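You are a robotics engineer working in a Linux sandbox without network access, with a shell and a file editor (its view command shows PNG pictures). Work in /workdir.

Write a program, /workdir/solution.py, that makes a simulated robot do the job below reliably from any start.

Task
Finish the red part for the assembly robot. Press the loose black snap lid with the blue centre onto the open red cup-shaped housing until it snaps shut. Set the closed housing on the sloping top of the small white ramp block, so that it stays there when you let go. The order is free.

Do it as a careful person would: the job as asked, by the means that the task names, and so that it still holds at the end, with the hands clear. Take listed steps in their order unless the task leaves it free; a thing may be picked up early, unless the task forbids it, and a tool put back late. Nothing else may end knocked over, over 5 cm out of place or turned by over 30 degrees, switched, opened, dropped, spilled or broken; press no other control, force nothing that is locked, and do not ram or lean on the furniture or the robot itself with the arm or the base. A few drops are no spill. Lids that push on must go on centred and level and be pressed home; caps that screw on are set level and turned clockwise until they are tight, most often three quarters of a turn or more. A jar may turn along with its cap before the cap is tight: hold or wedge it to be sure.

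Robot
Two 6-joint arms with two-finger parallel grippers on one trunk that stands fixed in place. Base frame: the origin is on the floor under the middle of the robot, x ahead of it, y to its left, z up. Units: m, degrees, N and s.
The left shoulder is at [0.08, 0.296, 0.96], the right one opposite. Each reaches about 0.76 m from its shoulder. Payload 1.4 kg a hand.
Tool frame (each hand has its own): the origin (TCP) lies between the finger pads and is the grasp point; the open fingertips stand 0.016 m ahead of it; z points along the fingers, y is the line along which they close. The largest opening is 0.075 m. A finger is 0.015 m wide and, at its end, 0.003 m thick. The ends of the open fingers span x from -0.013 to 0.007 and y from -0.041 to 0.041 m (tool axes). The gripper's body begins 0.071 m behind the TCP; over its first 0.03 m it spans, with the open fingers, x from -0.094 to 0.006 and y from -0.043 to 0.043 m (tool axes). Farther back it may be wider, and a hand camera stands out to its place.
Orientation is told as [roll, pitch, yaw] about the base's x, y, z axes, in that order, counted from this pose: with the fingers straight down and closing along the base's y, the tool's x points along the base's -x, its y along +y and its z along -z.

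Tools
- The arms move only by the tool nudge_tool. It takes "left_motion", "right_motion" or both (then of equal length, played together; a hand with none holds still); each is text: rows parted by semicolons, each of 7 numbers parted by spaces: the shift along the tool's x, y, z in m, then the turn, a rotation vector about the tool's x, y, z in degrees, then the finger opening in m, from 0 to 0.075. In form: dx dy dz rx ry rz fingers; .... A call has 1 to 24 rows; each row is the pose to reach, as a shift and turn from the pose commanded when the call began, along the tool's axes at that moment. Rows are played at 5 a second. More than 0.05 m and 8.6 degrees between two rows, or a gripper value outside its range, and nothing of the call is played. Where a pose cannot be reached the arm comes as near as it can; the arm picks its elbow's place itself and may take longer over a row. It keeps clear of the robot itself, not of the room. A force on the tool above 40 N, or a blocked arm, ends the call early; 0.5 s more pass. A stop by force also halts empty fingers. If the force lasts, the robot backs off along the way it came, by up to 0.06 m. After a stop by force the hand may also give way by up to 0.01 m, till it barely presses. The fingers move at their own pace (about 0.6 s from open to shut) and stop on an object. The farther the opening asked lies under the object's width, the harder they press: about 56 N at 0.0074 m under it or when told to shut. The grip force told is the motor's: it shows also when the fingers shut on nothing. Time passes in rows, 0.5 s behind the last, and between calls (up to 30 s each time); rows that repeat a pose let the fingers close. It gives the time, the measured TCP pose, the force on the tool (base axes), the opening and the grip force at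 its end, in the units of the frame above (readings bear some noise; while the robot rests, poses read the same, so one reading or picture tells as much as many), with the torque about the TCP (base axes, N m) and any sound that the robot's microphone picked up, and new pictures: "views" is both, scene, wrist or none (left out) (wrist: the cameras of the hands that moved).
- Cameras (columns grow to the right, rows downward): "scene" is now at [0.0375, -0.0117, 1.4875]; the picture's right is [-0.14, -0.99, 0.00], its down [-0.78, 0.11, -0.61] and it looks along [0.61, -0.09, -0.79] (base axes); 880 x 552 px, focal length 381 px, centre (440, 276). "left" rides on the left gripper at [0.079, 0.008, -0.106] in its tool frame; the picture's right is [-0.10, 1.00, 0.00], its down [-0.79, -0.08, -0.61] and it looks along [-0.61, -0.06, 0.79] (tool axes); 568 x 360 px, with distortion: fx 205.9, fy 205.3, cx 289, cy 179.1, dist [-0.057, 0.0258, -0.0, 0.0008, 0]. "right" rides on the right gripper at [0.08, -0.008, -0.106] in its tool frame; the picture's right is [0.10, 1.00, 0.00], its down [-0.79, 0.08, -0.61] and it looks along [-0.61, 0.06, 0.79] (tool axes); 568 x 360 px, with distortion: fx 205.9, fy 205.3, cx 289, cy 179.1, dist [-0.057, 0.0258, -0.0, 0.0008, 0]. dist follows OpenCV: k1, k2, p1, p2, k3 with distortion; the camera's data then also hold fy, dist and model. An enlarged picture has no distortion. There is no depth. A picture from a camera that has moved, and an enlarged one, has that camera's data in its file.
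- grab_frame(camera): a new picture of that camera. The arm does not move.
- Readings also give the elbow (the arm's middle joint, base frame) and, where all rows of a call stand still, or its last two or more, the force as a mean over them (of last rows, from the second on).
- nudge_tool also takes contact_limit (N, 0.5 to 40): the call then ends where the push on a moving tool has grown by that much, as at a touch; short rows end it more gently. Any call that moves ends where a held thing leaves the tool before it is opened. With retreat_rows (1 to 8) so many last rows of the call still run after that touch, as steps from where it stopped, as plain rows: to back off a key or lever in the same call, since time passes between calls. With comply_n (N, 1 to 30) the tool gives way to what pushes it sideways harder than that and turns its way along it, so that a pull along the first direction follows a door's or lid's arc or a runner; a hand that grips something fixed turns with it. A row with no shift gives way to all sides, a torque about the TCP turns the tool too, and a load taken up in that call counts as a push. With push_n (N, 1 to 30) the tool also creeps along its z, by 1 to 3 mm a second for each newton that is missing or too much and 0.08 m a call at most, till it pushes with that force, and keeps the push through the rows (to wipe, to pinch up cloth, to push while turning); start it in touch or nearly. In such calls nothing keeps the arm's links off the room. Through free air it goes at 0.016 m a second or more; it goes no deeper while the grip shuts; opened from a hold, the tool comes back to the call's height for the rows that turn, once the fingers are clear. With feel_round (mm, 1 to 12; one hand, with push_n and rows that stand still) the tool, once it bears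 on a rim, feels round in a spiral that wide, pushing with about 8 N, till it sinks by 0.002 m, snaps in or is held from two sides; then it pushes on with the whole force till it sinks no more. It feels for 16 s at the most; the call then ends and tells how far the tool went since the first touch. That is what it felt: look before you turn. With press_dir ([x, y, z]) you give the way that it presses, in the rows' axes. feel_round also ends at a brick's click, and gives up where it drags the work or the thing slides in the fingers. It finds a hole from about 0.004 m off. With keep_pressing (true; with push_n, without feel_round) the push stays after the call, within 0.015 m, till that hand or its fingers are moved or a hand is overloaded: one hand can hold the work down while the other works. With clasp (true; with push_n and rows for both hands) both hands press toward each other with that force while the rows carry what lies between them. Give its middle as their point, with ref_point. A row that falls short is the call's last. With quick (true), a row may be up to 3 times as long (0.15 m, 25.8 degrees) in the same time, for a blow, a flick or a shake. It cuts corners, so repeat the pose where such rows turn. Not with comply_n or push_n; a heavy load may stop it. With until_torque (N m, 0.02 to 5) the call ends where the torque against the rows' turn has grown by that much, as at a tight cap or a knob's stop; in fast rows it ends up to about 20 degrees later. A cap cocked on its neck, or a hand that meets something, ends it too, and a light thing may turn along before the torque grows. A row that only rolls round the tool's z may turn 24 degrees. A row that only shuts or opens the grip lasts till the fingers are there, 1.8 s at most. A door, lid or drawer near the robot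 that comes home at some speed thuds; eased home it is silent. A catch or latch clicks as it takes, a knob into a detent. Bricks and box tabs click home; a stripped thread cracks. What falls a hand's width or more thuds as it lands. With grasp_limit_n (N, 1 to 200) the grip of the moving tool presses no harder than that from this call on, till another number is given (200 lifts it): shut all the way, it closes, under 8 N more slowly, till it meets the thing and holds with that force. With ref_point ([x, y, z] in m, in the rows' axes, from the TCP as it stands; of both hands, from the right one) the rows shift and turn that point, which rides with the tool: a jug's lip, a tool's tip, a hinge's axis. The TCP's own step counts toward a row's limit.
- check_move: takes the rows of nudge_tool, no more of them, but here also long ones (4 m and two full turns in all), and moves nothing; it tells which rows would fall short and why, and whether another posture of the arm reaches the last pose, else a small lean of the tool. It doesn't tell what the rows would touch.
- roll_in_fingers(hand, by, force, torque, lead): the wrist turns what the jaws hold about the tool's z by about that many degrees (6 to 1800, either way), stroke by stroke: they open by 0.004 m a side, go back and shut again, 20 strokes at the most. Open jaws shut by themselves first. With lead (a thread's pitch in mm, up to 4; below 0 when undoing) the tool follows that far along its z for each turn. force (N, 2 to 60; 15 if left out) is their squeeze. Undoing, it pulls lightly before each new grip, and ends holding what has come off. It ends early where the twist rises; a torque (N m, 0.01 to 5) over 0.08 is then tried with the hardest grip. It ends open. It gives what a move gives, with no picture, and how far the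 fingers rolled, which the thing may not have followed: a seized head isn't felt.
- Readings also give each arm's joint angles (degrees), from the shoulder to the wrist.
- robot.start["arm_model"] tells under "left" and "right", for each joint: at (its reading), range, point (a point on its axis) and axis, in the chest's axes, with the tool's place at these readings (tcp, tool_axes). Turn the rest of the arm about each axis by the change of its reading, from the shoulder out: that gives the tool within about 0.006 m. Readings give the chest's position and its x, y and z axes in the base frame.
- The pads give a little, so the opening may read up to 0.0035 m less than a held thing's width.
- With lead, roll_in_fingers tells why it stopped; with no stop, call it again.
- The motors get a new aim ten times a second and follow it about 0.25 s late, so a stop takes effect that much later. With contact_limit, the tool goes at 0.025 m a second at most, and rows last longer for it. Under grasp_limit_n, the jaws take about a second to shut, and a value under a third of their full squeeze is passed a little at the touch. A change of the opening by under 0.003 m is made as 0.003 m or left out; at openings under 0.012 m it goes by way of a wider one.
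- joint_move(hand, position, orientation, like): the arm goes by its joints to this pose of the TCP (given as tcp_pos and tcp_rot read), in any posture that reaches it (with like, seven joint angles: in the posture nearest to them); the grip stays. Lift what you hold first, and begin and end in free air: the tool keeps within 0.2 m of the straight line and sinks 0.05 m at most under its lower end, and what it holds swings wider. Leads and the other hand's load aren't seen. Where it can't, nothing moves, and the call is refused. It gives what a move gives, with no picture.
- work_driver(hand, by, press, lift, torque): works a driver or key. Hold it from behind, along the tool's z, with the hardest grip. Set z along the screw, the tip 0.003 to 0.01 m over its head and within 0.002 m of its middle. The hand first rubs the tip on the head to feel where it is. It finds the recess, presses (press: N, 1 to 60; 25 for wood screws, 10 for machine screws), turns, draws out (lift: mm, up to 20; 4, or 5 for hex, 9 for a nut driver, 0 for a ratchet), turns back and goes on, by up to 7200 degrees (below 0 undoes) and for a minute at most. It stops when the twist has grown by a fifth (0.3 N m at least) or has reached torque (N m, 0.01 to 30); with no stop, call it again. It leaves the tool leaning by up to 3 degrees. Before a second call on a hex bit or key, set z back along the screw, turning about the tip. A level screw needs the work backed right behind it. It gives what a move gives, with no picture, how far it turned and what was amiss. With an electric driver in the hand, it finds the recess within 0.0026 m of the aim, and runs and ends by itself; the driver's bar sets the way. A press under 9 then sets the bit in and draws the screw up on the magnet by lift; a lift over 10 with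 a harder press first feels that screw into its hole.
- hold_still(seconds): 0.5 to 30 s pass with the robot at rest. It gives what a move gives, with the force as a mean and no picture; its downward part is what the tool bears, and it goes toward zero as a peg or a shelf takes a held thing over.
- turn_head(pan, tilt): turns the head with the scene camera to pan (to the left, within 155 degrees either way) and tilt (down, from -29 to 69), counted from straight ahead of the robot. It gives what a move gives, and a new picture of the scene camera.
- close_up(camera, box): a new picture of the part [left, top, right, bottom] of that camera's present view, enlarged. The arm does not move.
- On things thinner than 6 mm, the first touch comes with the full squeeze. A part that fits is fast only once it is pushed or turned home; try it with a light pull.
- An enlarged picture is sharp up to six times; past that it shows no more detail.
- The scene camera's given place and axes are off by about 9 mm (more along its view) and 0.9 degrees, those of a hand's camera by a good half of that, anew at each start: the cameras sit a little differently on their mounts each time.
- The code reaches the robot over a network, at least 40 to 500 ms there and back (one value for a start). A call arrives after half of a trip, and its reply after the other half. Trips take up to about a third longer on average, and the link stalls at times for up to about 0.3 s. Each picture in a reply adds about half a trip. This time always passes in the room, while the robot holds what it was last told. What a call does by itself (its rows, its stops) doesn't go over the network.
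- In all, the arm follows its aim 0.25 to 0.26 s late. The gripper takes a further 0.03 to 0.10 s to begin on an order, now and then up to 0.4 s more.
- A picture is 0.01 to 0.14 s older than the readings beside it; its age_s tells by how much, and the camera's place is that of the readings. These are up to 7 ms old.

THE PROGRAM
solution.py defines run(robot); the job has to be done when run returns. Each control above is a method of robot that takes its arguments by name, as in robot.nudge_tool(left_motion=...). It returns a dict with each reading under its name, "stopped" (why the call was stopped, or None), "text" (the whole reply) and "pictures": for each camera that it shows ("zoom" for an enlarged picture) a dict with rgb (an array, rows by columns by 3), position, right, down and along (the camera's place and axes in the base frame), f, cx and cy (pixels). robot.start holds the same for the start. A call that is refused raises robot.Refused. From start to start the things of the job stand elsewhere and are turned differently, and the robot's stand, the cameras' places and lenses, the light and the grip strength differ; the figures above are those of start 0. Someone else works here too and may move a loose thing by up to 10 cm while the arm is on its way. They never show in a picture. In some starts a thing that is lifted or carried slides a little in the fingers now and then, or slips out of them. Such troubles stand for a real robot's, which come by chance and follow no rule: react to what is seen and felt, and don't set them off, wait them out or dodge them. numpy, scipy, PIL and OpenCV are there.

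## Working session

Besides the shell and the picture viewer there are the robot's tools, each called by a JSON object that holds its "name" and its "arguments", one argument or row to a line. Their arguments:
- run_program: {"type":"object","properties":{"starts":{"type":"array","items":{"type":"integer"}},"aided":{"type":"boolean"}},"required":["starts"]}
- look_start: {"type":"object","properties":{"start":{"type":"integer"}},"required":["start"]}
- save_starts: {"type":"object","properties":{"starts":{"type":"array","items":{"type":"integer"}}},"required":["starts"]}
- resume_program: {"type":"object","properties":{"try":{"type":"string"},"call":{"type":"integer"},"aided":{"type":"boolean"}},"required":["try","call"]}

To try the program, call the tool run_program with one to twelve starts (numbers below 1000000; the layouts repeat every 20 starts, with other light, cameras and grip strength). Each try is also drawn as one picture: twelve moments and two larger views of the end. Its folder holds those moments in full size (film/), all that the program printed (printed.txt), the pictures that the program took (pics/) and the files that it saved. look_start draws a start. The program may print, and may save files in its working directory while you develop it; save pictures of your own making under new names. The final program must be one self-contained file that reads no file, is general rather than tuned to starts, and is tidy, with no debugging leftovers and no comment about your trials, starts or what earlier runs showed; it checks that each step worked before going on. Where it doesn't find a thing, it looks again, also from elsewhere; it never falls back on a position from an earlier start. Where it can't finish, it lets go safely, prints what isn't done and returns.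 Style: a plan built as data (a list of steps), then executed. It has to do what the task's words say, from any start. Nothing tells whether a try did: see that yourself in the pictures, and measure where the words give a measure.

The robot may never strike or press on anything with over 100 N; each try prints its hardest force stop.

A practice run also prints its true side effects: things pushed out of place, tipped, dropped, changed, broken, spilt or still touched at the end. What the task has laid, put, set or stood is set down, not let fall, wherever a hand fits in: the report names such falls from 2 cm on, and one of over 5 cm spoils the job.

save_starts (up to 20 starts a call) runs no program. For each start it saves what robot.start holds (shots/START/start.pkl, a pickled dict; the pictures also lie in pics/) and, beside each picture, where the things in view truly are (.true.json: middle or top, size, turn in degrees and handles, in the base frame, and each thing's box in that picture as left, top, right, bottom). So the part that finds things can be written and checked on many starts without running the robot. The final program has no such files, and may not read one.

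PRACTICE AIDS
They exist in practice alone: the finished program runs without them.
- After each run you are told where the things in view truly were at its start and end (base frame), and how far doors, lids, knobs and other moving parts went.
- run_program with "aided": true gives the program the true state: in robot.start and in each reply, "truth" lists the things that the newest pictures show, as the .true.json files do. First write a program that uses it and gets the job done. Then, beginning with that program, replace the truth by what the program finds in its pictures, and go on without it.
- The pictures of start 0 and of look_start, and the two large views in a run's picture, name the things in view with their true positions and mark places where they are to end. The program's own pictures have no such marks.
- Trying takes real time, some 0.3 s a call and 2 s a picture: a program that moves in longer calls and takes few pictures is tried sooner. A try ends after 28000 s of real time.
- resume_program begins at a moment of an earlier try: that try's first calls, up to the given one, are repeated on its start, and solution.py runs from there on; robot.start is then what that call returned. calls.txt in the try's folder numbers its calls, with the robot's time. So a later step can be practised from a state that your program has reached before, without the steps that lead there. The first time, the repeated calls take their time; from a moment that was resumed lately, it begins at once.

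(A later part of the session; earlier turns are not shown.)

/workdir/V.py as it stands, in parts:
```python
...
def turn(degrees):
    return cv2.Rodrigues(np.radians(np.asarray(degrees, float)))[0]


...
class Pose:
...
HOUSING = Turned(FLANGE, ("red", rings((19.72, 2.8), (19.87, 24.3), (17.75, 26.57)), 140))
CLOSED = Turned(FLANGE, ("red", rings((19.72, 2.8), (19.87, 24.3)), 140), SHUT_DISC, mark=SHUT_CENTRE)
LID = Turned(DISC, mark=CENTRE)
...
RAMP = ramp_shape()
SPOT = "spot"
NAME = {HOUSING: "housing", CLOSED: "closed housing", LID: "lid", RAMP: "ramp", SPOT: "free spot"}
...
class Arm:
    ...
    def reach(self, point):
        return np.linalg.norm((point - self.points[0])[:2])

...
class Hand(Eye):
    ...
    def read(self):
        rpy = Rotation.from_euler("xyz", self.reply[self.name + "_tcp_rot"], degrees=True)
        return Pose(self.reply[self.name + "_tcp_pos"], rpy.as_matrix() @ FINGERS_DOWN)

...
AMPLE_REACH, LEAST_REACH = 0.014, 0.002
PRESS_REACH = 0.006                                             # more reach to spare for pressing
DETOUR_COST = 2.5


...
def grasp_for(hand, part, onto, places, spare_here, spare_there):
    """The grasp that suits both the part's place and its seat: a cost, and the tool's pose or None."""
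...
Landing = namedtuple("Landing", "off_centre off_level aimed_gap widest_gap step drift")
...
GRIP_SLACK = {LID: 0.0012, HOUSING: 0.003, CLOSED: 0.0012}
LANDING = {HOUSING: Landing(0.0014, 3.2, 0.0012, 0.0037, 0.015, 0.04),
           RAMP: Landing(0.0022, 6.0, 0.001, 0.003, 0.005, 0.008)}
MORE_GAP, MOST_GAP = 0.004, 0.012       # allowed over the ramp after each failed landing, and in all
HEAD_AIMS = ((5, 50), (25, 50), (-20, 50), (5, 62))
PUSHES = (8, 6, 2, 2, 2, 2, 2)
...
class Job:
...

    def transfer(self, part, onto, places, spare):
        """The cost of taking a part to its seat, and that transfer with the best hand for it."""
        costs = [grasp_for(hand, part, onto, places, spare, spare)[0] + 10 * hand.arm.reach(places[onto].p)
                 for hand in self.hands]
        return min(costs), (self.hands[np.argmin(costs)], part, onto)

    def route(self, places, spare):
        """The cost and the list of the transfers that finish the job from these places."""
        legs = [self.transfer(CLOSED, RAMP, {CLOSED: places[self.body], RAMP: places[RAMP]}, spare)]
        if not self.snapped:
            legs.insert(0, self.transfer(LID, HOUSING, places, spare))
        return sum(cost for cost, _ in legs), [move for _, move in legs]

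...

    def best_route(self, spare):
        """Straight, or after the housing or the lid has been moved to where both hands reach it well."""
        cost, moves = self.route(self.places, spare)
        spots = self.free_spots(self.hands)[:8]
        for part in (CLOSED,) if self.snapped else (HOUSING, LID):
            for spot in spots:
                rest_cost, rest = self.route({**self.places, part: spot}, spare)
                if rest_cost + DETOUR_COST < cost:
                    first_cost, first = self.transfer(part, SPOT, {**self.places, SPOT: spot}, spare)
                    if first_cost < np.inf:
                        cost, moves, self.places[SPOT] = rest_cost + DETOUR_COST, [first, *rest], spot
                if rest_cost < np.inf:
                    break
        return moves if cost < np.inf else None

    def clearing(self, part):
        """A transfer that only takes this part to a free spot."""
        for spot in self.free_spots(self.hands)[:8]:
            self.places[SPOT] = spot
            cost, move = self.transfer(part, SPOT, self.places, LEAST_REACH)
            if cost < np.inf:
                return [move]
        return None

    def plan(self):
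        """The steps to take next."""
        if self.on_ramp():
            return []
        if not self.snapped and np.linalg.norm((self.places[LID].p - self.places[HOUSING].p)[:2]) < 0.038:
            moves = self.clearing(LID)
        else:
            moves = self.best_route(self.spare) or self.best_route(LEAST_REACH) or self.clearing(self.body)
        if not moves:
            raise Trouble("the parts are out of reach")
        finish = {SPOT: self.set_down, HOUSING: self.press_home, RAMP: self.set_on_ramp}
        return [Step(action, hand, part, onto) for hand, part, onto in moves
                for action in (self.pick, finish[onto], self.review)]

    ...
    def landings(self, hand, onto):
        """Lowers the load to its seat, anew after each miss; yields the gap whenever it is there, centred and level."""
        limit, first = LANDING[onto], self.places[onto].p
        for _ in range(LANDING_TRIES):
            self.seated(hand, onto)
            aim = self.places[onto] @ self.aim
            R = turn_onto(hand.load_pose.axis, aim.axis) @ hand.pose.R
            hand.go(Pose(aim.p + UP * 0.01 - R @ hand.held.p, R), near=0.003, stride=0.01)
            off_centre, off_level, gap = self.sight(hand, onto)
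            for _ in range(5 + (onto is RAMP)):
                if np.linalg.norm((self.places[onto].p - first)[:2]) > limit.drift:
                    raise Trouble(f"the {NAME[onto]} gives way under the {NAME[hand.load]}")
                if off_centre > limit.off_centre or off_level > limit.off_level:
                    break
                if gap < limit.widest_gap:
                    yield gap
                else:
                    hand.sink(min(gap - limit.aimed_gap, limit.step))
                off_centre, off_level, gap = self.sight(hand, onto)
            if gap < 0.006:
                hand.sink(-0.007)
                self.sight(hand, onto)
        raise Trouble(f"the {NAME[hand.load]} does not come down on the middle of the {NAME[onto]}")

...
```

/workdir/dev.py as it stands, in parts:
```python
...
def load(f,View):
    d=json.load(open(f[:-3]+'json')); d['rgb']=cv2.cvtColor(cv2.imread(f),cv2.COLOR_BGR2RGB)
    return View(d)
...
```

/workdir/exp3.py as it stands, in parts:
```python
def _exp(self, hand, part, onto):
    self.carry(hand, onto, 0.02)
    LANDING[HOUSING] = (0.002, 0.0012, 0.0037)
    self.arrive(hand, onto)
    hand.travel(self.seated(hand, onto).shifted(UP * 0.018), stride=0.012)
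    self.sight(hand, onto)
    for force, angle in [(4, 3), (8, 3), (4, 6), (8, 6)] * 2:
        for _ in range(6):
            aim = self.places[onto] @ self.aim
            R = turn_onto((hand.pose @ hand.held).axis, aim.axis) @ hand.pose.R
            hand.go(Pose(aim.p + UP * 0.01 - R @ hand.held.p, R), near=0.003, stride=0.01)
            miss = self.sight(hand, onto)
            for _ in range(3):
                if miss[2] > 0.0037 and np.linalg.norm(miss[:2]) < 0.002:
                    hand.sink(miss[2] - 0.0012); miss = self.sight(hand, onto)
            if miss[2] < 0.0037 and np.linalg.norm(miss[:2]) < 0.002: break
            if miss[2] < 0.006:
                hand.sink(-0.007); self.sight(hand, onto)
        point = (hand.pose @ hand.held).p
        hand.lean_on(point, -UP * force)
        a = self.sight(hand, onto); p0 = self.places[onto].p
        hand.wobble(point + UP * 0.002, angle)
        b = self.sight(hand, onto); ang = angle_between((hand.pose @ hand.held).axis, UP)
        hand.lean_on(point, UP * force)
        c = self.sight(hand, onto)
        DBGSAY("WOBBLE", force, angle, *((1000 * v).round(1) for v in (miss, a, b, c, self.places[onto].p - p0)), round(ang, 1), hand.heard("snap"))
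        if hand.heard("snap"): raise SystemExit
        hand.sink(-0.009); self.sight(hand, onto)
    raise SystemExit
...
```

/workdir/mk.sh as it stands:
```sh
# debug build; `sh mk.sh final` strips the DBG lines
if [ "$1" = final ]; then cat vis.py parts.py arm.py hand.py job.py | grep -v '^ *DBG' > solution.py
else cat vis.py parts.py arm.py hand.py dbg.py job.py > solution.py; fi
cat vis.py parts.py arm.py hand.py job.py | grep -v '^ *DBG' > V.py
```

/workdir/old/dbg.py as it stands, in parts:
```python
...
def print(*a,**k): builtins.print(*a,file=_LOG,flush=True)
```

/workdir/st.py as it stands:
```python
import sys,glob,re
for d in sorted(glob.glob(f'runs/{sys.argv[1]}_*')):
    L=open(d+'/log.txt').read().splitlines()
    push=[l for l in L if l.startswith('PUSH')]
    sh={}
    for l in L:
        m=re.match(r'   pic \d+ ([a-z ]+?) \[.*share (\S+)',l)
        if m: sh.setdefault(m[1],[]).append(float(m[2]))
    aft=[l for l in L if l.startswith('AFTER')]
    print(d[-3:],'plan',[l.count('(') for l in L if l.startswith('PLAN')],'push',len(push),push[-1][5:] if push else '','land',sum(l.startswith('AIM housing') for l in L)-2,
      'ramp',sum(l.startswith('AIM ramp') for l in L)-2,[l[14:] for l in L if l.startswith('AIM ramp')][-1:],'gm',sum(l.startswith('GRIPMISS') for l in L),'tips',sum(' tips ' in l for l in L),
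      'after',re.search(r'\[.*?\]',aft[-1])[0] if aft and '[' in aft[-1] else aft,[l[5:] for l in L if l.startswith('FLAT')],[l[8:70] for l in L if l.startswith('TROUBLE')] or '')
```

```bash
cd /workdir && cp V.py Vold.py && cat t4.py | head -40 && python3 - <<'E'
def sub(f,a,b):
    s=open(f).read(); assert s.count(a)==1,(f,a,s.count(a)); open(f,'w').write(s.replace(a,b))
sub('job.py','''    def transfer(self, part, onto, places, spare):
        """The cost of taking a part to its seat, and that transfer with the best hand for it."""
        costs = [grasp_for(hand, part, onto, places, spare, spare)[0] + 10 * hand.arm.reach(places[onto].p)
                 for hand in self.hands]
        return min(costs), (self.hands[np.argmin(costs)], part, onto)

    def route(self, places, spare):
        """The cost and the list of the transfers that finish the job from these places."""
        legs = [self.transfer(CLOSED, RAMP, {CLOSED: places[self.body], RAMP: places[RAMP]}, spare)]
        if not self.snapped:
            legs.insert(0, self.transfer(LID, HOUSING, places, spare))
''','''    def transfer(self, part, onto, places):
        """The cost of taking a part to its seat, and that transfer with the best hand for it."""
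        for spare, extra in ((self.spare, 0), (LEAST_REACH, STRETCH_COST)):
            costs = [grasp_for(hand, part, onto, places, spare, spare)[0] + 10 * hand.arm.reach(places[onto].p)
                     for hand in self.hands]
            if min(costs) < np.inf:
                return min(costs) + extra, (self.hands[np.argmin(costs)], part, onto)
        return np.inf, None

    def route(self, places):
        """The cost and the list of the transfers that finish the job from these places."""
        legs = [self.transfer(CLOSED, RAMP, {CLOSED: places[self.body], RAMP: places[RAMP]})]
        if not self.snapped:
            legs.insert(0, self.transfer(LID, HOUSING, places))
''')
sub('job.py','''    def best_route(self, spare):
        """Straight, or after the housing or the lid has been moved to where both hands reach it well."""
        cost, moves = self.route(self.places, spare)
''','''    def best_route(self):
        """Straight, or after the housing or the lid has been moved to where both hands reach it well."""
        cost, moves = self.route(self.places)
''')
sub('job.py','''                rest_cost, rest = self.route({**self.places, part: spot}, spare)
                if rest_cost + DETOUR_COST < cost:
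                    first_cost, first = self.transfer(part, SPOT, {**self.places, SPOT: spot}, spare)
                    if first_cost < np.inf:
                        cost, moves, self.places[SPOT] = rest_cost + DETOUR_COST, [first, *rest], spot
                if rest_cost < np.inf:
                    break
''','''                rest_cost, rest = self.route({**self.places, part: spot})
                if rest_cost + DETOUR_COST < cost:
                    _, first = self.transfer(part, SPOT, {**self.places, SPOT: spot})
                    if first:
                        cost, moves, self.places[SPOT] = rest_cost + DETOUR_COST, [first, *rest], spot
                if rest_cost < STRETCH_COST:
                    break
''')
sub('job.py','''            cost, move = self.transfer(part, SPOT, self.places, LEAST_REACH)
            if cost < np.inf:
                return [move]
''','''            _, move = self.transfer(part, SPOT, self.places)
            if move:
                return [move]
''')
sub('job.py','''self.best_route(self.spare) or self.best_route(LEAST_REACH) or self.clearing(self.body)''','''self.best_route() or self.clearing(self.body)''')
sub('job.py','''DETOUR_COST = 2.5
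''','''DETOUR_COST, STRETCH_COST = 2.5, 100.0                          # of one more transfer, and of one at full stretch
''')
sub('job.py','''for _ in range(5 + (onto is RAMP)):''','''for _ in range(6):''')
sub('job.py','''LANDING = {HOUSING: Landing(0.0014, 3.2, 0.0012, 0.0037, 0.015, 0.04),
           RAMP: Landing(0.0022, 6.0, 0.001, 0.003, 0.005, 0.008)}
''','''LANDING = {
    HOUSING: Landing(off_centre=0.0014, off_level=3.2, aimed_gap=0.0012, widest_gap=0.0037, step=0.015, drift=0.04),
    RAMP: Landing(off_centre=0.0022, off_level=6.0, aimed_gap=0.001, widest_gap=0.003, step=0.005, drift=0.008)}
''')
E
sh mk.sh; cat > t28.py <<'E'
# old and new planner on the saved layouts, also with things shifted
import pickle,json,time,sys,numpy as np
import V,Vold
class R: pass
def plan(M,start,P):
    r=R(); r.start=start; j=M.Job(r)
    j.places={getattr(M,k):M.Pose(p,M.turn(M.UP*y)) for k,(p,y) in P.items()}
    t=time.process_time()
    try: s=' '.join(f"{a.hand.name[0]}:{M.NAME[a.part][:3]}>{M.NAME[a.onto][:3]}" for a in j.plan()[::3])
    except M.Trouble as e: s=str(e)
    return s,round(time.process_time()-t,1)
rng=np.random.default_rng(int(sys.argv[1]))
import glob
for n in range(int(sys.argv[1]),20,2):
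    start=pickle.load(open(f'shots/{n}/start.pkl','rb'))
    T=json.load(open(glob.glob(f'shots/{n}/pics/*scene.true.json')[0]))
    T=T if isinstance(T,list) else T.get('things',T)
    g={t['name']:t for t in T}
    if 'snap lid' not in g: g['snap lid']=dict(middle=[.5,-.1,.92])
    for shift in (None,'RAMP','HOUSING','RAMP'):
        P={k:(np.array([*g[name]['middle'][:2],0.92]),g[name].get('turn',g[name].get('turned',0)) if k=='RAMP' else 0) for k,name in (('RAMP','steep ramp block'),('HOUSING','flanged housing'),('LID','snap lid'))}
        if shift:
            for _ in range(50):
                a=rng.uniform(-1.5,1.5); q=P[shift][0]+rng.uniform(.06,.1)*np.array([np.cos(a),np.sin(a),0])
                if all(np.linalg.norm(q-p)>0.07 for k,(p,_) in P.items() if k!=shift): break
            P[shift]=(q,P[shift][1])
        a,b=plan(Vold,start,P),plan(V,start,P)
        print(n,shift,P[shift or 'RAMP'][0][:2].round(2),a,'' if a[0]==b[0] else 'NEW '+b[0],b[1],flush=True)
E
export OMP_NUM_THREADS=1; head -c 600 $(ls shots/0/pics/*scene.true.json); (python3 t28.py 0 > t28a.txt 2>&1 & python3 t28.py 1 > t28b.txt 2>&1; wait); cat t28a.txt t28b.txt
```

```text
from V import *
import pickle,json,time,sys
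from multiprocessing import Pool
class Rb: pass
def one(n,shift=None):
    r=Rb(); r.start=pickle.load(open(f'shots/{n}/start.pkl','rb'))
    T={t['name']:t for t in json.load(open(f'shots/{n}/pics/000_scene.true.json'))['things']}
    j=Job(r)
    P=lambda k:Pose((*T[k]['centre'][:2],.92),turn(UP*T[k]['yaw'])) if k in T else Pose((.5,-.1,.92))
    j.places={HOUSING:P('flanged housing'),RAMP:P('steep ramp block'),LID:P('snap lid')}
    head=' '.join(f'{NAME[k][0]}{v.p[:2].round(2)}' for k,v in j.places.items())
    t0=time.time()
    try: plan=j.plan()
    except Trouble as t: return f'{n} {head} {t}'
    t1=time.time()-t0
    out=[]; pl=dict(j.places)
    for s in plan:
        if s.action.__name__=='pick':
            c,tool=grasp_for(s.hand,s.part,s.onto,pl,0.002,j.spare)
            if tool is None: c,tool=grasp_for(s.hand,s.part,s.onto,pl,0.002,0.002)
            out.append(f'{s.hand.name[0]} {NAME[s.part][:3]}>{NAME[s.onto][:4]} c{c:.1f} g{angle_between(-tool.axis,UP):.0f} sw{(np.degrees(np.arctan2(-tool.R[0,1],tool.R[1,1]))-s.hand.arm.heading(pl[s.part].p)):.0f}')
            if s.onto is SPOT: pl[s.part]=pl[SPOT]; out[-1]+=str(pl[SPOT].p[:2].round(2))
            if s.onto is HOUSING: pl={CLOSED:pl[HOUSING],RAMP:pl[RAMP]}
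    return f'{n} {head} '+' | '.join(out)+f' {t1:.1f}s'
if __name__=='__main__':
    for l in Pool(2).map(one,range(20)): print(l)
{"time_s": 0.0, "things": [{"name": "flanged housing", "centre": [0.514, -0.045, 0.932], "size": [0.046, 0.046, 0.025], "yaw": 53.0, "tilt": 0, "foot_top_z": [0.92, 0.945], "box": [408, 250, 431, 275]}, {"name": "steep ramp block", "centre": [0.576, 0.085, 0.938], "size": [0.062, 0.052, 0.036], "yaw": 52.0, "tilt": 0, "foot_top_z": [0.92, 0.956], "box": [333, 233, 373, 264]}, {"name": "snap lid", "centre": [0.55, -0.111, 0.925], "size": [0.04, 0.04, 0.01], "yaw": 0.0, "tilt": 0, "foot_top_z": [0.92, 0.93], "box": [439, 239, 459, 255]}, {"name": "card box", "centre": [0.695, 0.288, 0.95], "sizeTraceback (most recent call last):
  File "/workdir/t28.py", line 21, in <module>
    P={k:(np.array([*g[name]['middle'][:2],0.92]),g[name].get('turn',g[name].get('turned',0)) if k=='RAMP' else 0) for k,name in (('RAMP','steep ramp block'),('HOUSING','flanged housing'),('LID','snap lid'))}
                     ~~~~~~~^^^^^^^^^^
KeyError: 'middle'
Traceback (most recent call last):
  File "/workdir/t28.py", line 21, in <module>
    P={k:(np.array([*g[name]['middle'][:2],0.92]),g[name].get('turn',g[name].get('turned',0)) if k=='RAMP' else 0) for k,name in (('RAMP','steep ramp block'),('HOUSING','flanged housing'),('LID','snap lid'))}
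                     ~~~~~~~^^^^^^^^^^
KeyError: 'middle'
```

```bash
cd /workdir && sed -i "s/\['middle'\]/['centre']/; s/dict(middle=/dict(centre=/; s/g\[name\].get('turn',g\[name\].get('turned',0))/g[name]['yaw']/" t28.py; export OMP_NUM_THREADS=1; (python3 t28.py 0 > t28a.txt 2>&1 & python3 t28.py 1 > t28b.txt 2>&1; wait); cat t28a.txt t28b.txt | awk '/NEW/ || /reach/ || $NF>4' | cut -c1-170; cat t28a.txt t28b.txt | wc -l
```

```text
0 HOUSING [ 0.6  -0.02] ('r:hou>fre r:lid>hou l:clo>ram', 7.5)  10.0
2 None [0.48 0.24] ('r:hou>fre r:lid>hou l:clo>ram', 4.0)  6.7
2 RAMP [0.51 0.28] ('r:hou>fre r:lid>hou l:clo>ram', 6.3)  8.4
2 HOUSING [0.58 0.06] ('l:hou>fre r:lid>hou l:clo>ram', 4.6)  7.8
2 RAMP [0.53 0.28] ('r:hou>fre r:lid>hou l:clo>ram', 6.8)  9.4
4 HOUSING [ 0.54 -0.05] ('r:hou>fre r:lid>hou l:clo>ram', 6.5)  9.1
6 HOUSING [0.56 0.07] ('l:hou>fre r:lid>hou l:clo>ram', 3.7)  6.1
8 None [0.45 0.05] ('r:hou>fre r:lid>hou l:clo>ram', 5.6)  8.2
8 RAMP [0.53 0.1 ] ('r:hou>fre r:lid>hou l:clo>ram', 9.5)  11.8
8 HOUSING [0.59 0.03] ('r:hou>fre r:lid>hou l:clo>ram', 5.2)  7.4
8 RAMP [0.47 0.12] ('r:hou>fre r:lid>hou l:clo>ram', 8.0)  10.9
10 HOUSING [ 0.56 -0.04] ('r:hou>fre r:lid>hou l:clo>ram', 4.6)  7.5
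12 None [0.43 0.2 ] ('l:hou>fre r:lid>hou l:clo>ram', 4.5)  6.7
12 RAMP [0.49 0.14] ('l:hou>fre r:lid>hou l:clo>ram', 4.3)  6.8
12 HOUSING [ 0.57 -0.02] ('r:hou>fre r:lid>hou l:clo>ram', 4.8)  7.5
12 RAMP [0.47 0.26] ('l:hou>fre r:lid>hou l:clo>ram', 4.7)  7.9
14 HOUSING [0.59 0.13] ('l:hou>fre r:lid>hou l:clo>ram', 6.0)  9.3
16 HOUSING [0.56 0.07] ('l:hou>fre l:lid>hou l:clo>ram', 7.5)  10.1
18 None [0.43 0.13] ('l:hou>fre r:lid>hou l:clo>ram', 4.1)  6.6
18 RAMP [0.53 0.16] ('l:hou>fre r:lid>hou l:clo>ram', 4.2)  6.9
18 HOUSING [0.58 0.17] ('l:hou>fre r:lid>hou l:clo>ram', 4.0)  6.0
18 RAMP [0.49 0.18] ('l:hou>fre r:lid>hou l:clo>ram', 4.4)  6.7
1 HOUSING [ 0.53 -0.01] ('r:hou>fre r:lid>hou l:clo>ram', 3.5)  6.2
7 HOUSING [ 0.58 -0.07] ('r:hou>fre r:lid>hou l:clo>ram', 4.6)  7.7
9 HOUSING [ 0.56 -0.05] ('r:hou>fre r:lid>hou l:clo>ram', 9.3)  11.7
13 HOUSING [0.55 0.02] ('l:hou>fre r:lid>hou l:clo>ram', 5.1)  7.5
15 RAMP [0.65 0.2 ] ('l:hou>fre r:lid>hou l:clo>ram', 4.0)  4.2
15 HOUSING [0.59 0.08] ('l:hou>fre r:lid>hou l:clo>ram', 8.2)  11.1
15 RAMP [0.61 0.13] ('l:hou>fre r:lid>hou l:clo>ram', 4.4)  4.7
17 HOUSING [ 0.58 -0.02] ('r:hou>fre r:lid>hou l:clo>ram', 8.6)  11.9
19 HOUSING [ 0.52 -0.01] ('r:hou>fre r:lid>hou l:clo>ram', 5.2)  8.3
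80
```

```bash
cd /workdir && sh mk.sh
```

```text
(no output)
```

{"name": "run_program", "arguments": {
  "starts": [340,341,342,343,344,345,346,347,348,349,350,355]
}}

```text
start 340: the program ran to its end; ended at 221 s after 142 calls; force stops 0; side effects: none; picture: runs/043_start340/film.png
truly, at the start (base frame, m): flanged housing middle [0.514, -0.045, 0.932], turned 53.0 degrees; steep ramp block middle [0.576, 0.085, 0.938], turned 52.0 degrees; snap lid middle [0.55, -0.111, 0.925], turned 0.0 degrees; card box middle [0.695, 0.288, 0.95], turned 21.0 degrees; workpiece middle [0.715, -0.281, 0.936], turned 120.0 degrees; blue kit tray middle [0.715, -0.306, 0.926], turned 0.0 degrees
truly, at the end (base frame, m): flanged housing middle [0.586, 0.09, 0.951], turned 75.0 degrees; steep ramp block middle [0.576, 0.085, 0.938], turned 52.0 degrees; bench scale tare button middle [0.644, -0.561, 0.939], slid to -0.0 (shut 0.0, open 0.002); workpiece middle [0.549, 0.76, 0.933], turned 50.0 degrees; workpiece middle [0.523, 0.796, 0.933], turned 0.0 degrees
truly, parts that move: bench scale tare button slides from 0 (shut) to 2 (open) mm: -0 at the start, -0 to -0 on the way, -0 at the end
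Done: the lid is snapped shut and the closed housing stands on the ramp.

start 341: the program ran to its end; ended at 269 s after 194 calls; force stops 0; side effects: none; picture: runs/043_start341/film.png
truly, at the start (base frame, m): flanged housing middle [0.479, 0.077, 0.932], turned 113.0 degrees; steep ramp block middle [0.48, 0.168, 0.938], turned -149.0 degrees; card box middle [0.645, 0.288, 0.95], turned 21.0 degrees; fixture board middle [0.669, 0.524, 0.923], turned 0.0 degrees; snap lid middle [0.5, -0.087, 0.925], turned 0.0 degrees
truly, at the end (base frame, m): flanged housing middle [0.463, 0.179, 0.951], turned 154.0 degrees; steep ramp block middle [0.48, 0.168, 0.938], turned -149.0 degrees; snap lid middle [0.458, 0.176, 0.964], turned 60.0 degrees; bench scale tare button middle [0.594, -0.537, 0.939], slid to -0.0 (shut 0.0, open 0.002); workpiece middle [0.499, 0.76, 0.933], turned 50.0 degrees; card box middle [0.645, 0.288, 0.95], turned 21.0 degrees; fixture board middle [0.669, 0.524, 0.923], turned 0.0 degrees; small plastic case middle [0.407, 0.618, 0.662], turned 0.0 degrees
truly, parts that move: bench scale tare button slides from 0 (shut) to 2 (open) mm: -0 at the start, -0 to -0 on the way, -0 at the end
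A step failed: the left hand was stopped: stopped in row 1 (left hand): the held thing left the tool; the commanded pose is now the measured one.
Done: the lid is snapped shut and the closed housing stands on the ramp.

start 342: the program ran to its end; ended at 252 s after 181 calls; force stops 0; side effects: none; picture: runs/043_start342/film.png
truly, at the start (base frame, m): flanged housing middle [0.555, 0.004, 0.932], turned -167.0 degrees; steep ramp block middle [0.478, 0.235, 0.938], turned -104.0 degrees; card box middle [0.645, 0.338, 0.95], turned 21.0 degrees; bench scale tare button middle [0.594, -0.514, 0.939], slid to -0.0 (shut 0.0, open 0.002); snap lid middle [0.5, -0.064, 0.925], turned 0.0 degrees
truly, at the end (base frame, m): flanged housing middle [0.475, 0.226, 0.951], turned -118.0 degrees; steep ramp block middle [0.478, 0.235, 0.938], turned -104.0 degrees; snap lid middle [0.474, 0.221, 0.964], turned 52.0 degrees; bench scale tare button middle [0.594, -0.514, 0.939], slid to -0.0 (shut 0.0, open 0.002); card box middle [0.645, 0.338, 0.95], turned 21.0 degrees; workpiece middle [0.499, 0.81, 0.933], turned 50.0 degrees; fixture board middle [0.669, 0.574, 0.923], turned 0.0 degrees; bench scale middle [0.68, -0.459, 0.929], turned -90.0 degrees
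truly, parts that move: bench scale tare button slides from 0 (shut) to 2 (open) mm: -0 at the start, -0 to -0 on the way, -0 at the end; feed belt key slides from 0 (shut) to 3 (open) mm: -0 at the start, -0 to -0 on the way, -0 at the end
Done: the lid is snapped shut and the closed housing stands on the ramp.

start 343: the program ran to its end; ended at 104 s after 97 calls; force stops 0; side effects: none; picture: runs/043_start343/film.png
truly, at the start (base frame, m): flanged housing middle [0.463, -0.079, 0.932], turned 124.0 degrees; steep ramp block middle [0.491, 0.164, 0.938], turned 13.0 degrees; card box middle [0.645, 0.338, 0.95], turned 21.0 degrees; bench scale tare button middle [0.594, -0.603, 0.939], slid to -0.0 (shut 0.0, open 0.002); snap lid middle [0.5, -0.153, 0.925], turned 0.0 degrees
truly, at the end (base frame, m): flanged housing middle [0.501, 0.164, 0.951], turned 153.0 degrees; steep ramp block middle [0.491, 0.164, 0.938], turned 13.0 degrees; bench scale tare button middle [0.594, -0.603, 0.939], slid to -0.0 (shut 0.0, open 0.002); snap lid middle [0.506, 0.165, 0.964], turned 43.0 degrees; card box middle [0.645, 0.338, 0.95], turned 21.0 degrees; workpiece middle [0.499, 0.81, 0.933], turned 50.0 degrees; blue kit tray middle [0.665, -0.348, 0.926], turned 0.0 degrees
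truly, parts that move: bench scale tare button slides from 0 (shut) to 2 (open) mm: -0 at the start, -0 to -0 on the way, -0 at the end; feed belt key slides from 0 (shut) to 3 (open) mm: -0 at the start, -0 to -0 on the way, -0 at the end; place key slides from 0 (shut) to 3 (open) mm: -0 at the start, -0 to -0 on the way, -0 at the end
Done: the lid is snapped shut and the closed housing stands on the ramp.

start 344: the program ran to its end; ended at 144 s after 120 calls; force stops 0; side effects: none; picture: runs/043_start344/film.png
truly, at the start (base frame, m): flanged housing middle [0.476, -0.007, 0.932], turned -179.0 degrees; steep ramp block middle [0.489, 0.139, 0.938], turned -36.0 degrees; card box middle [0.645, 0.338, 0.95], turned 21.0 degrees; bench scale tare button middle [0.594, -0.624, 0.939], slid to -0.0 (shut 0.0, open 0.002); snap lid middle [0.5, -0.174, 0.925], turned 0.0 degrees
truly, at the end (base frame, m): flanged housing middle [0.495, 0.13, 0.951], turned -159.0 degrees; steep ramp block middle [0.489, 0.139, 0.938], turned -36.0 degrees; bench scale tare button middle [0.594, -0.624, 0.939], slid to -0.0 (shut 0.0, open 0.002); card box middle [0.645, 0.338, 0.95], turned 21.0 degrees; snap lid middle [0.499, 0.127, 0.964], turned 36.0 degrees; workpiece middle [0.499, 0.81, 0.933], turned 50.0 degrees; blue kit tray middle [0.665, -0.369, 0.926], turned 0.0 degrees; workpiece middle [0.665, -0.344, 0.936], turned 120.0 degrees; fixture board middle [0.669, 0.574, 0.923], turned 0.0 degrees
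truly, parts that move: bench scale tare button slides from 0 (shut) to 2 (open) mm: -0 at the start, -0 to -0 on the way, -0 at the end; feed belt key slides from 0 (shut) to 3 (open) mm: -0 at the start, -0 to -0 on the way, -0 at the end; place key slides from 0 (shut) to 3 (open) mm: -0 at the start, -0 to -0 on the way, -0 at the end
Done: the lid is snapped shut and the closed housing stands on the ramp.

start 345: the program ran to its end; ended at 137 s after 130 calls; force stops 0; side effects: none; picture: runs/043_start345/film.png
truly, at the start (base frame, m): flanged housing middle [0.423, 0.08, 0.932], turned 84.0 degrees; steep ramp block middle [0.49, 0.076, 0.938], turned -93.0 degrees; card box middle [0.645, 0.438, 0.95], turned 21.0 degrees; snap lid middle [0.5, -0.068, 0.925], turned 0.0 degrees
truly, at the end (base frame, m): flanged housing middle [0.488, 0.066, 0.951], turned 90.0 degrees; steep ramp block middle [0.49, 0.075, 0.938], turned -93.0 degrees; bench scale tare button middle [0.594, -0.518, 0.939], slid to -0.0 (shut 0.0, open 0.002); card box middle [0.645, 0.438, 0.95], turned 21.0 degrees
truly, parts that move: bench scale tare button slides from 0 (shut) to 2 (open) mm: -0 at the start, -0 to -0 on the way, -0 at the end; feed belt key slides from 0 (shut) to 3 (open) mm: -0 at the start, -0 to -0 on the way, -0 at the end; place key slides from 0 (shut) to 3 (open) mm: -0 at the start, -0 to -0 on the way, -0 at the end
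Done: the lid is snapped shut and the closed housing stands on the ramp.

start 346: the program ran to its end; ended at 199 s after 144 calls; force stops 0; side effects: none; picture: runs/043_start346/film.png
truly, at the start (base frame, m): flanged housing middle [0.487, 0.049, 0.932], turned 87.0 degrees; steep ramp block middle [0.47, 0.128, 0.938], turned -97.0 degrees; snap lid middle [0.55, -0.082, 0.925], turned 0.0 degrees; card box middle [0.695, 0.288, 0.95], turned 21.0 degrees; blue kit tray middle [0.715, -0.277, 0.926], turned 0.0 degrees; workpiece middle [0.715, -0.252, 0.936], turned 120.0 degrees
truly, at the end (base frame, m): flanged housing middle [0.464, 0.119, 0.951], turned 111.0 degrees; steep ramp block middle [0.47, 0.128, 0.938], turned -97.0 degrees; bench scale tare button middle [0.644, -0.532, 0.939], slid to -0.0 (shut 0.0, open 0.002); snap lid middle [0.463, 0.113, 0.964], turned 36.0 degrees; workpiece middle [0.549, 0.76, 0.933], turned 50.0 degrees
truly, parts that move: bench scale tare button slides from 0 (shut) to 2 (open) mm: -0 at the start, -0 to -0 on the way, -0 at the end
Done: the lid is snapped shut and the closed housing stands on the ramp.

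start 347: the program ran to its end; ended at 279 s after 213 calls; force stops 0; side effects: none; picture: runs/043_start347/film.png
truly, at the start (base frame, m): flanged housing middle [0.483, -0.061, 0.932], turned 68.0 degrees; steep ramp block middle [0.518, 0.089, 0.938], turned 138.0 degrees; card box middle [0.645, 0.238, 0.95], turned 21.0 degrees; bench scale tare button middle [0.594, -0.61, 0.939], slid to -0.0 (shut 0.0, open 0.002); snap lid middle [0.5, -0.16, 0.925], turned 0.0 degrees; fixture board middle [0.669, 0.474, 0.923], turned 0.0 degrees
truly, at the end (base frame, m): flanged housing middle [0.515, 0.1, 0.951], turned 80.0 degrees; steep ramp block middle [0.518, 0.089, 0.938], turned 138.0 degrees; workpiece middle [0.499, 0.71, 0.933], turned 50.0 degrees; workpiece middle [0.473, 0.746, 0.933], turned 0.0 degrees; bench scale tare button middle [0.594, -0.61, 0.939], slid to -0.0 (shut 0.0, open 0.002); small plastic case middle [0.407, 0.568, 0.662], turned 0.0 degrees; fixture board middle [0.669, 0.474, 0.923], turned 0.0 degrees; blue kit tray middle [0.665, -0.355, 0.926], turned 0.0 degrees; workpiece middle [0.665, -0.33, 0.936], turned 120.0 degrees; bench scale middle [0.68, -0.555, 0.929], turned -90.0 degrees
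truly, parts that move: bench scale tare button slides from 0 (shut) to 2 (open) mm: -0 at the start, -0 to -0 on the way, -0 at the end
Done: the lid is snapped shut and the closed housing stands on the ramp.

start 348: the program ran to its end; ended at 256 s after 210 calls; force stops 0; side effects: none; picture: runs/043_start348/film.png
truly, at the start (base frame, m): flanged housing middle [0.531, -0.01, 0.932], turned -26.0 degrees; steep ramp block middle [0.452, 0.053, 0.938], turned -6.0 degrees; card box middle [0.645, 0.338, 0.95], turned 21.0 degrees; snap lid middle [0.5, -0.183, 0.925], turned 0.0 degrees; bench scale tare button middle [0.594, -0.633, 0.939], slid to -0.0 (shut 0.0, open 0.002); blue kit tray middle [0.665, -0.378, 0.926], turned 0.0 degrees
truly, at the end (base frame, m): flanged housing middle [0.461, 0.046, 0.951], turned -11.0 degrees; steep ramp block middle [0.452, 0.053, 0.938], turned -5.0 degrees; bench scale tare button middle [0.594, -0.633, 0.939], slid to -0.0 (shut 0.0, open 0.002); card box middle [0.645, 0.338, 0.95], turned 21.0 degrees; blue kit tray middle [0.665, -0.378, 0.926], turned 0.0 degrees; workpiece middle [0.665, -0.353, 0.936], turned 120.0 degrees
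truly, parts that move: bench scale tare button slides from 0 (shut) to 2 (open) mm: -0 at the start, -0 to -0 on the way, -0 at the end; feed belt key slides from 0 (shut) to 3 (open) mm: -0 at the start, -0 to -0 on the way, -0 at the end; place key slides from 0 (shut) to 3 (open) mm: -0 at the start, -0 to -0 on the way, -0 at the end
Done: the lid is snapped shut and the closed housing stands on the ramp.

start 349: the program ran to its end; ended at 205 s after 148 calls; force stops 0; side effects: none; picture: runs/043_start349/film.png
truly, at the start (base frame, m): flanged housing middle [0.497, -0.052, 0.932], turned 106.0 degrees; steep ramp block middle [0.485, 0.156, 0.938], turned 56.0 degrees; card box middle [0.645, 0.338, 0.95], turned 21.0 degrees; fixture board middle [0.669, 0.574, 0.923], turned 0.0 degrees; snap lid middle [0.5, -0.125, 0.925], turned 0.0 degrees
truly, at the end (base frame, m): flanged housing middle [0.495, 0.161, 0.951], turned 123.0 degrees; steep ramp block middle [0.485, 0.156, 0.938], turned 56.0 degrees; bench scale tare button middle [0.594, -0.575, 0.939], slid to -0.0 (shut 0.0, open 0.002); snap lid middle [0.498, 0.166, 0.964], turned 21.0 degrees; card box middle [0.645, 0.338, 0.95], turned 21.0 degrees; workpiece middle [0.499, 0.81, 0.933], turned 50.0 degrees; bench scale middle [0.68, -0.52, 0.929], turned -90.0 degrees
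truly, parts that move: bench scale tare button slides from 0 (shut) to 2 (open) mm: -0 at the start, -0 to -0 on the way, -0 at the end; feed belt key slides from 0 (shut) to 3 (open) mm: -0 at the start, -0 to -0 on the way, -0 at the end; place key slides from 0 (shut) to 3 (open) mm: -0 at the start, -0 to -0 on the way, -0 at the end
Done: the lid is snapped shut and the closed housing stands on the ramp.

start 350: the program ran to its end; ended at 134 s after 134 calls; force stops 0; side effects: none; picture: runs/043_start350/film.png
truly, at the start (base frame, m): flanged housing middle [0.49, -0.06, 0.932], turned -90.0 degrees; steep ramp block middle [0.497, 0.088, 0.938], turned -134.0 degrees; card box middle [0.645, 0.338, 0.95], turned 21.0 degrees; snap lid middle [0.5, -0.171, 0.925], turned 0.0 degrees; bench scale tare button middle [0.594, -0.621, 0.939], slid to -0.0 (shut 0.0, open 0.002)
truly, at the end (base frame, m): flanged housing middle [0.487, 0.084, 0.951], turned -72.0 degrees; steep ramp block middle [0.497, 0.088, 0.938], turned -134.0 degrees; bench scale tare button middle [0.594, -0.621, 0.939], slid to -0.0 (shut 0.0, open 0.002); card box middle [0.645, 0.338, 0.95], turned 21.0 degrees; blue kit tray middle [0.665, -0.366, 0.926], turned 0.0 degrees; workpiece middle [0.665, -0.341, 0.936], turned 120.0 degrees; workpiece middle [0.499, 0.81, 0.933], turned 50.0 degrees; fixture board middle [0.669, 0.574, 0.923], turned 0.0 degrees; snap lid middle [0.483, 0.08, 0.964], turned 27.0 degrees; bench scale middle [0.68, -0.566, 0.929], turned -90.0 degrees
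truly, parts that move: bench scale tare button slides from 0 (shut) to 2 (open) mm: -0 at the start, -0 to -0 on the way, -0 at the end; feed belt key slides from 0 (shut) to 3 (open) mm: -0 at the start, -0 to -0 on the way, -0 at the end; place key slides from 0 (shut) to 3 (open) mm: -0 at the start, -0 to -0 on the way, -0 at the end; index key slides from 0 (shut) to 3 (open) mm: -0 at the start, -0 to -0 on the way, -0 at the end
Done: the lid is snapped shut and the closed housing stands on the ramp.

start 355: the program ran to its end; ended at 176 s after 139 calls; force stops 0; side effects: none; picture: runs/043_start355/film.png
truly, at the start (base frame, m): flanged housing middle [0.508, 0.031, 0.932], turned -104.0 degrees; steep ramp block middle [0.559, 0.201, 0.938], turned -14.0 degrees; bench scale tare button middle [0.594, -0.531, 0.939], slid to -0.0 (shut 0.0, open 0.002); card box middle [0.645, 0.438, 0.95], turned 21.0 degrees; snap lid middle [0.5, -0.081, 0.925], turned 0.0 degrees
truly, at the end (base frame, m): flanged housing middle [0.568, 0.195, 0.951], turned -87.0 degrees; steep ramp block middle [0.559, 0.201, 0.938], turned -14.0 degrees; bench scale tare button middle [0.594, -0.531, 0.939], slid to -0.0 (shut 0.0, open 0.002); card box middle [0.645, 0.438, 0.95], turned 21.0 degrees; snap lid middle [0.573, 0.194, 0.964], turned 46.0 degrees; gauge probe middle [0.655, -0.625, 1.092], slid to -0.0 (shut 0.0, open 0.05); bench scale middle [0.68, -0.476, 0.929], turned -90.0 degrees
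truly, parts that move: bench scale tare button slides from 0 (shut) to 2 (open) mm: -0 at the start, -0 to -0 on the way, -0 at the end; feed belt key slides from 0 (shut) to 3 (open) mm: -0 at the start, -0 to -0 on the way, -0 at the end; gauge probe slides from 0 (shut) to 50 (open) mm: -0 at the start, -0 to -0 on the way, -0 at the end; place key slides from 0 (shut) to 3 (open) mm: -0 at the start, -0 to -0 on the way, -0 at the end
Done: the lid is snapped shut and the closed housing stands on the ramp.
```

```bash
cd /workdir && export OMP_NUM_THREADS=1; python3 st.py 043 | cut -c1-200; grep -c "pop" runs/043_*/log.txt | cut -d: -f2 | tr '\n' ' '; sed -n '/^GRIP closed/,$p' runs/043_start341/log.txt | cut -c1-200 | head -50
```

```text
340 plan [3] push 1 20.0 True land 1 ramp 1 ['0.0'] gm 9 tips 5 after [ 0.3  -0.05 -0.1 ] ['[ 0.2 -0.8 -0.3] 0.8 0.0 0.84'] 
341 plan [2, 0] push 15 16.0 True land 5 ramp 0 ['0.0'] gm 6 tips 2 after [-0.09  0.03  0.03] [] ['the left hand was stopped: stopped in row 1 (left hand): the h']
342 plan [3] push 4 20.0 True land 4 ramp 1 ['0.0'] gm 7 tips 5 after [ 0.36  0.04 -0.28] ['[-0.   3.4 -0.6] 0.2 -0.5 0.8'] 
343 plan [2] push 1 16.0 True land 1 ramp 2 ['0.0'] gm 4 tips 4 after [ 0.31  0.01 -0.17] ['[ 0.7  1.7 -0.7] 0.5 -0.5 0.66'] 
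344 plan [2] push 3 18.0 True land 3 ramp 1 ['0.0'] gm 4 tips 4 after [-0.17 -0.04  0.15] ['[ 0.9  0.2 -1.1] 0.4 -1.0 0.69'] 
345 plan [2] push 1 16.0 True land 6 ramp 1 ['0.0'] gm 11 tips 2 after [-0.37  0.07 -0.07] ['[ 0.   3.  -0.4] 0.0 -0.4 0.83'] 
346 plan [3] push 1 14.0 True land 3 ramp 1 ['0.0'] gm 9 tips 6 after [ 0.03 -0.01  0.04] ['[ 0.3 -1.2 -0.6] 0.1 -0.5 0.81'] 
347 plan [2] push 12 20.0 True land 6 ramp 1 ['0.0'] gm 5 tips 4 after [-0.12 -0.01  0.04] ['[ 2.  -1.5  1.4] 0.8 1.7 0.63'] 
348 plan [3] push 6 22.0 True land 2 ramp 1 ['0.0'] gm 14 tips 4 after [ 0.29 -0.   -0.07] ['[ 0.6 -2.4 -0.5] 0.1 -0.5 0.75'] 
349 plan [2] push 6 18.0 True land 3 ramp 1 ['0.0'] gm 4 tips 5 after [ 0.06 -0.   -0.  ] ['[ 0.2 -1.2 -0.5] 0.6 -0.2 0.7'] 
350 plan [2] push 4 14.0 True land 6 ramp 2 ['0.0'] gm 4 tips 2 after [-0.21  0.01  0.2 ] ['[ 0.4 -0.4 -0.5] 2.3 0.4 0.71'] 
355 plan [3] push 1 18.0 True land 2 ramp 1 ['8.0'] gm 10 tips 4 after [ 0.3   0.02 -0.21] ['[ 0.8  0.3 -0.7] 0.3 -0.6 0.75'] 
0 0 0 0 0 0 0 0 0 0 0 0 GRIP closed housing [-1.   0.6 27.7]
STEP set_on_ramp left closed housing ramp
AIM ramp lean 0.0
   l t254.5 at [488.7  68.4 993.2] q [26.8 28.3 69.4 50.  85.7  1. ] lag [ 0.1   0.8  -0.22  0.27  0.1   0.  ] F [-6.5, 3.8, -4.3] w 0.0384 55.8 
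      miss r,t,z [0.8 0.3 1.6]
   pic 89 closed housing [0.4913 0.0667 0.9489] lean [-0.4 -0.1] share 0.93
   l t257.3 at [ 463.5  156.9 1020.3] q [ 25.3   3.1 102.8  27.7 104.3  -2.4] lag [ 0.06 -0.92  0.92 -1.06  0.79 -0.36] F [6.7, -3.9, 2.1] w 0.0384 56.0 
      miss r,t,z [-0.9  0.3 -0.6]
   pic 90 closed housing [0.4801 0.1639 0.9798] lean [ 10.7 -18.5] share 0.99
   pic 91 ramp [0.4793 0.1635 0.9292] lean [-0.1 -0.5] share 0.73
   pic 92 ramp [0.4787 0.1636 0.9291] lean [-0.  -0.1] share 0.76
ARRIVE ramp [-1.  6.  2.]
AIM ramp lean 0.0
TROUBLE the left hand was stopped: stopped in row 1 (left hand): the held thing left the tool; the commanded pose is now the measured one
   l t263.8 at [ 250.3  459.2 1040.5] q [-42.2   0.4  89.6  84.1  87.    1.3] lag [-0.26  0.17 -0.17  0.04 -0.42 -0.43] F [-3.1, -5.1, -6.1] w 0.0744 0.1 
      miss r,t,z [-1.9 -0.5  5.5]
   pic 93 ramp [0.4649 0.1617 0.9167] lean [-0.1  0.1] share 0.7
   pic 94 ramp [ 0.5707 -0.2475  0.9568] lean [-0.4  3.4] share 0.29
   pic 95 closed housing [0.4516 0.1745 0.9369] lean [ 11.3 -18.6] share 0.98
PLAN []
```

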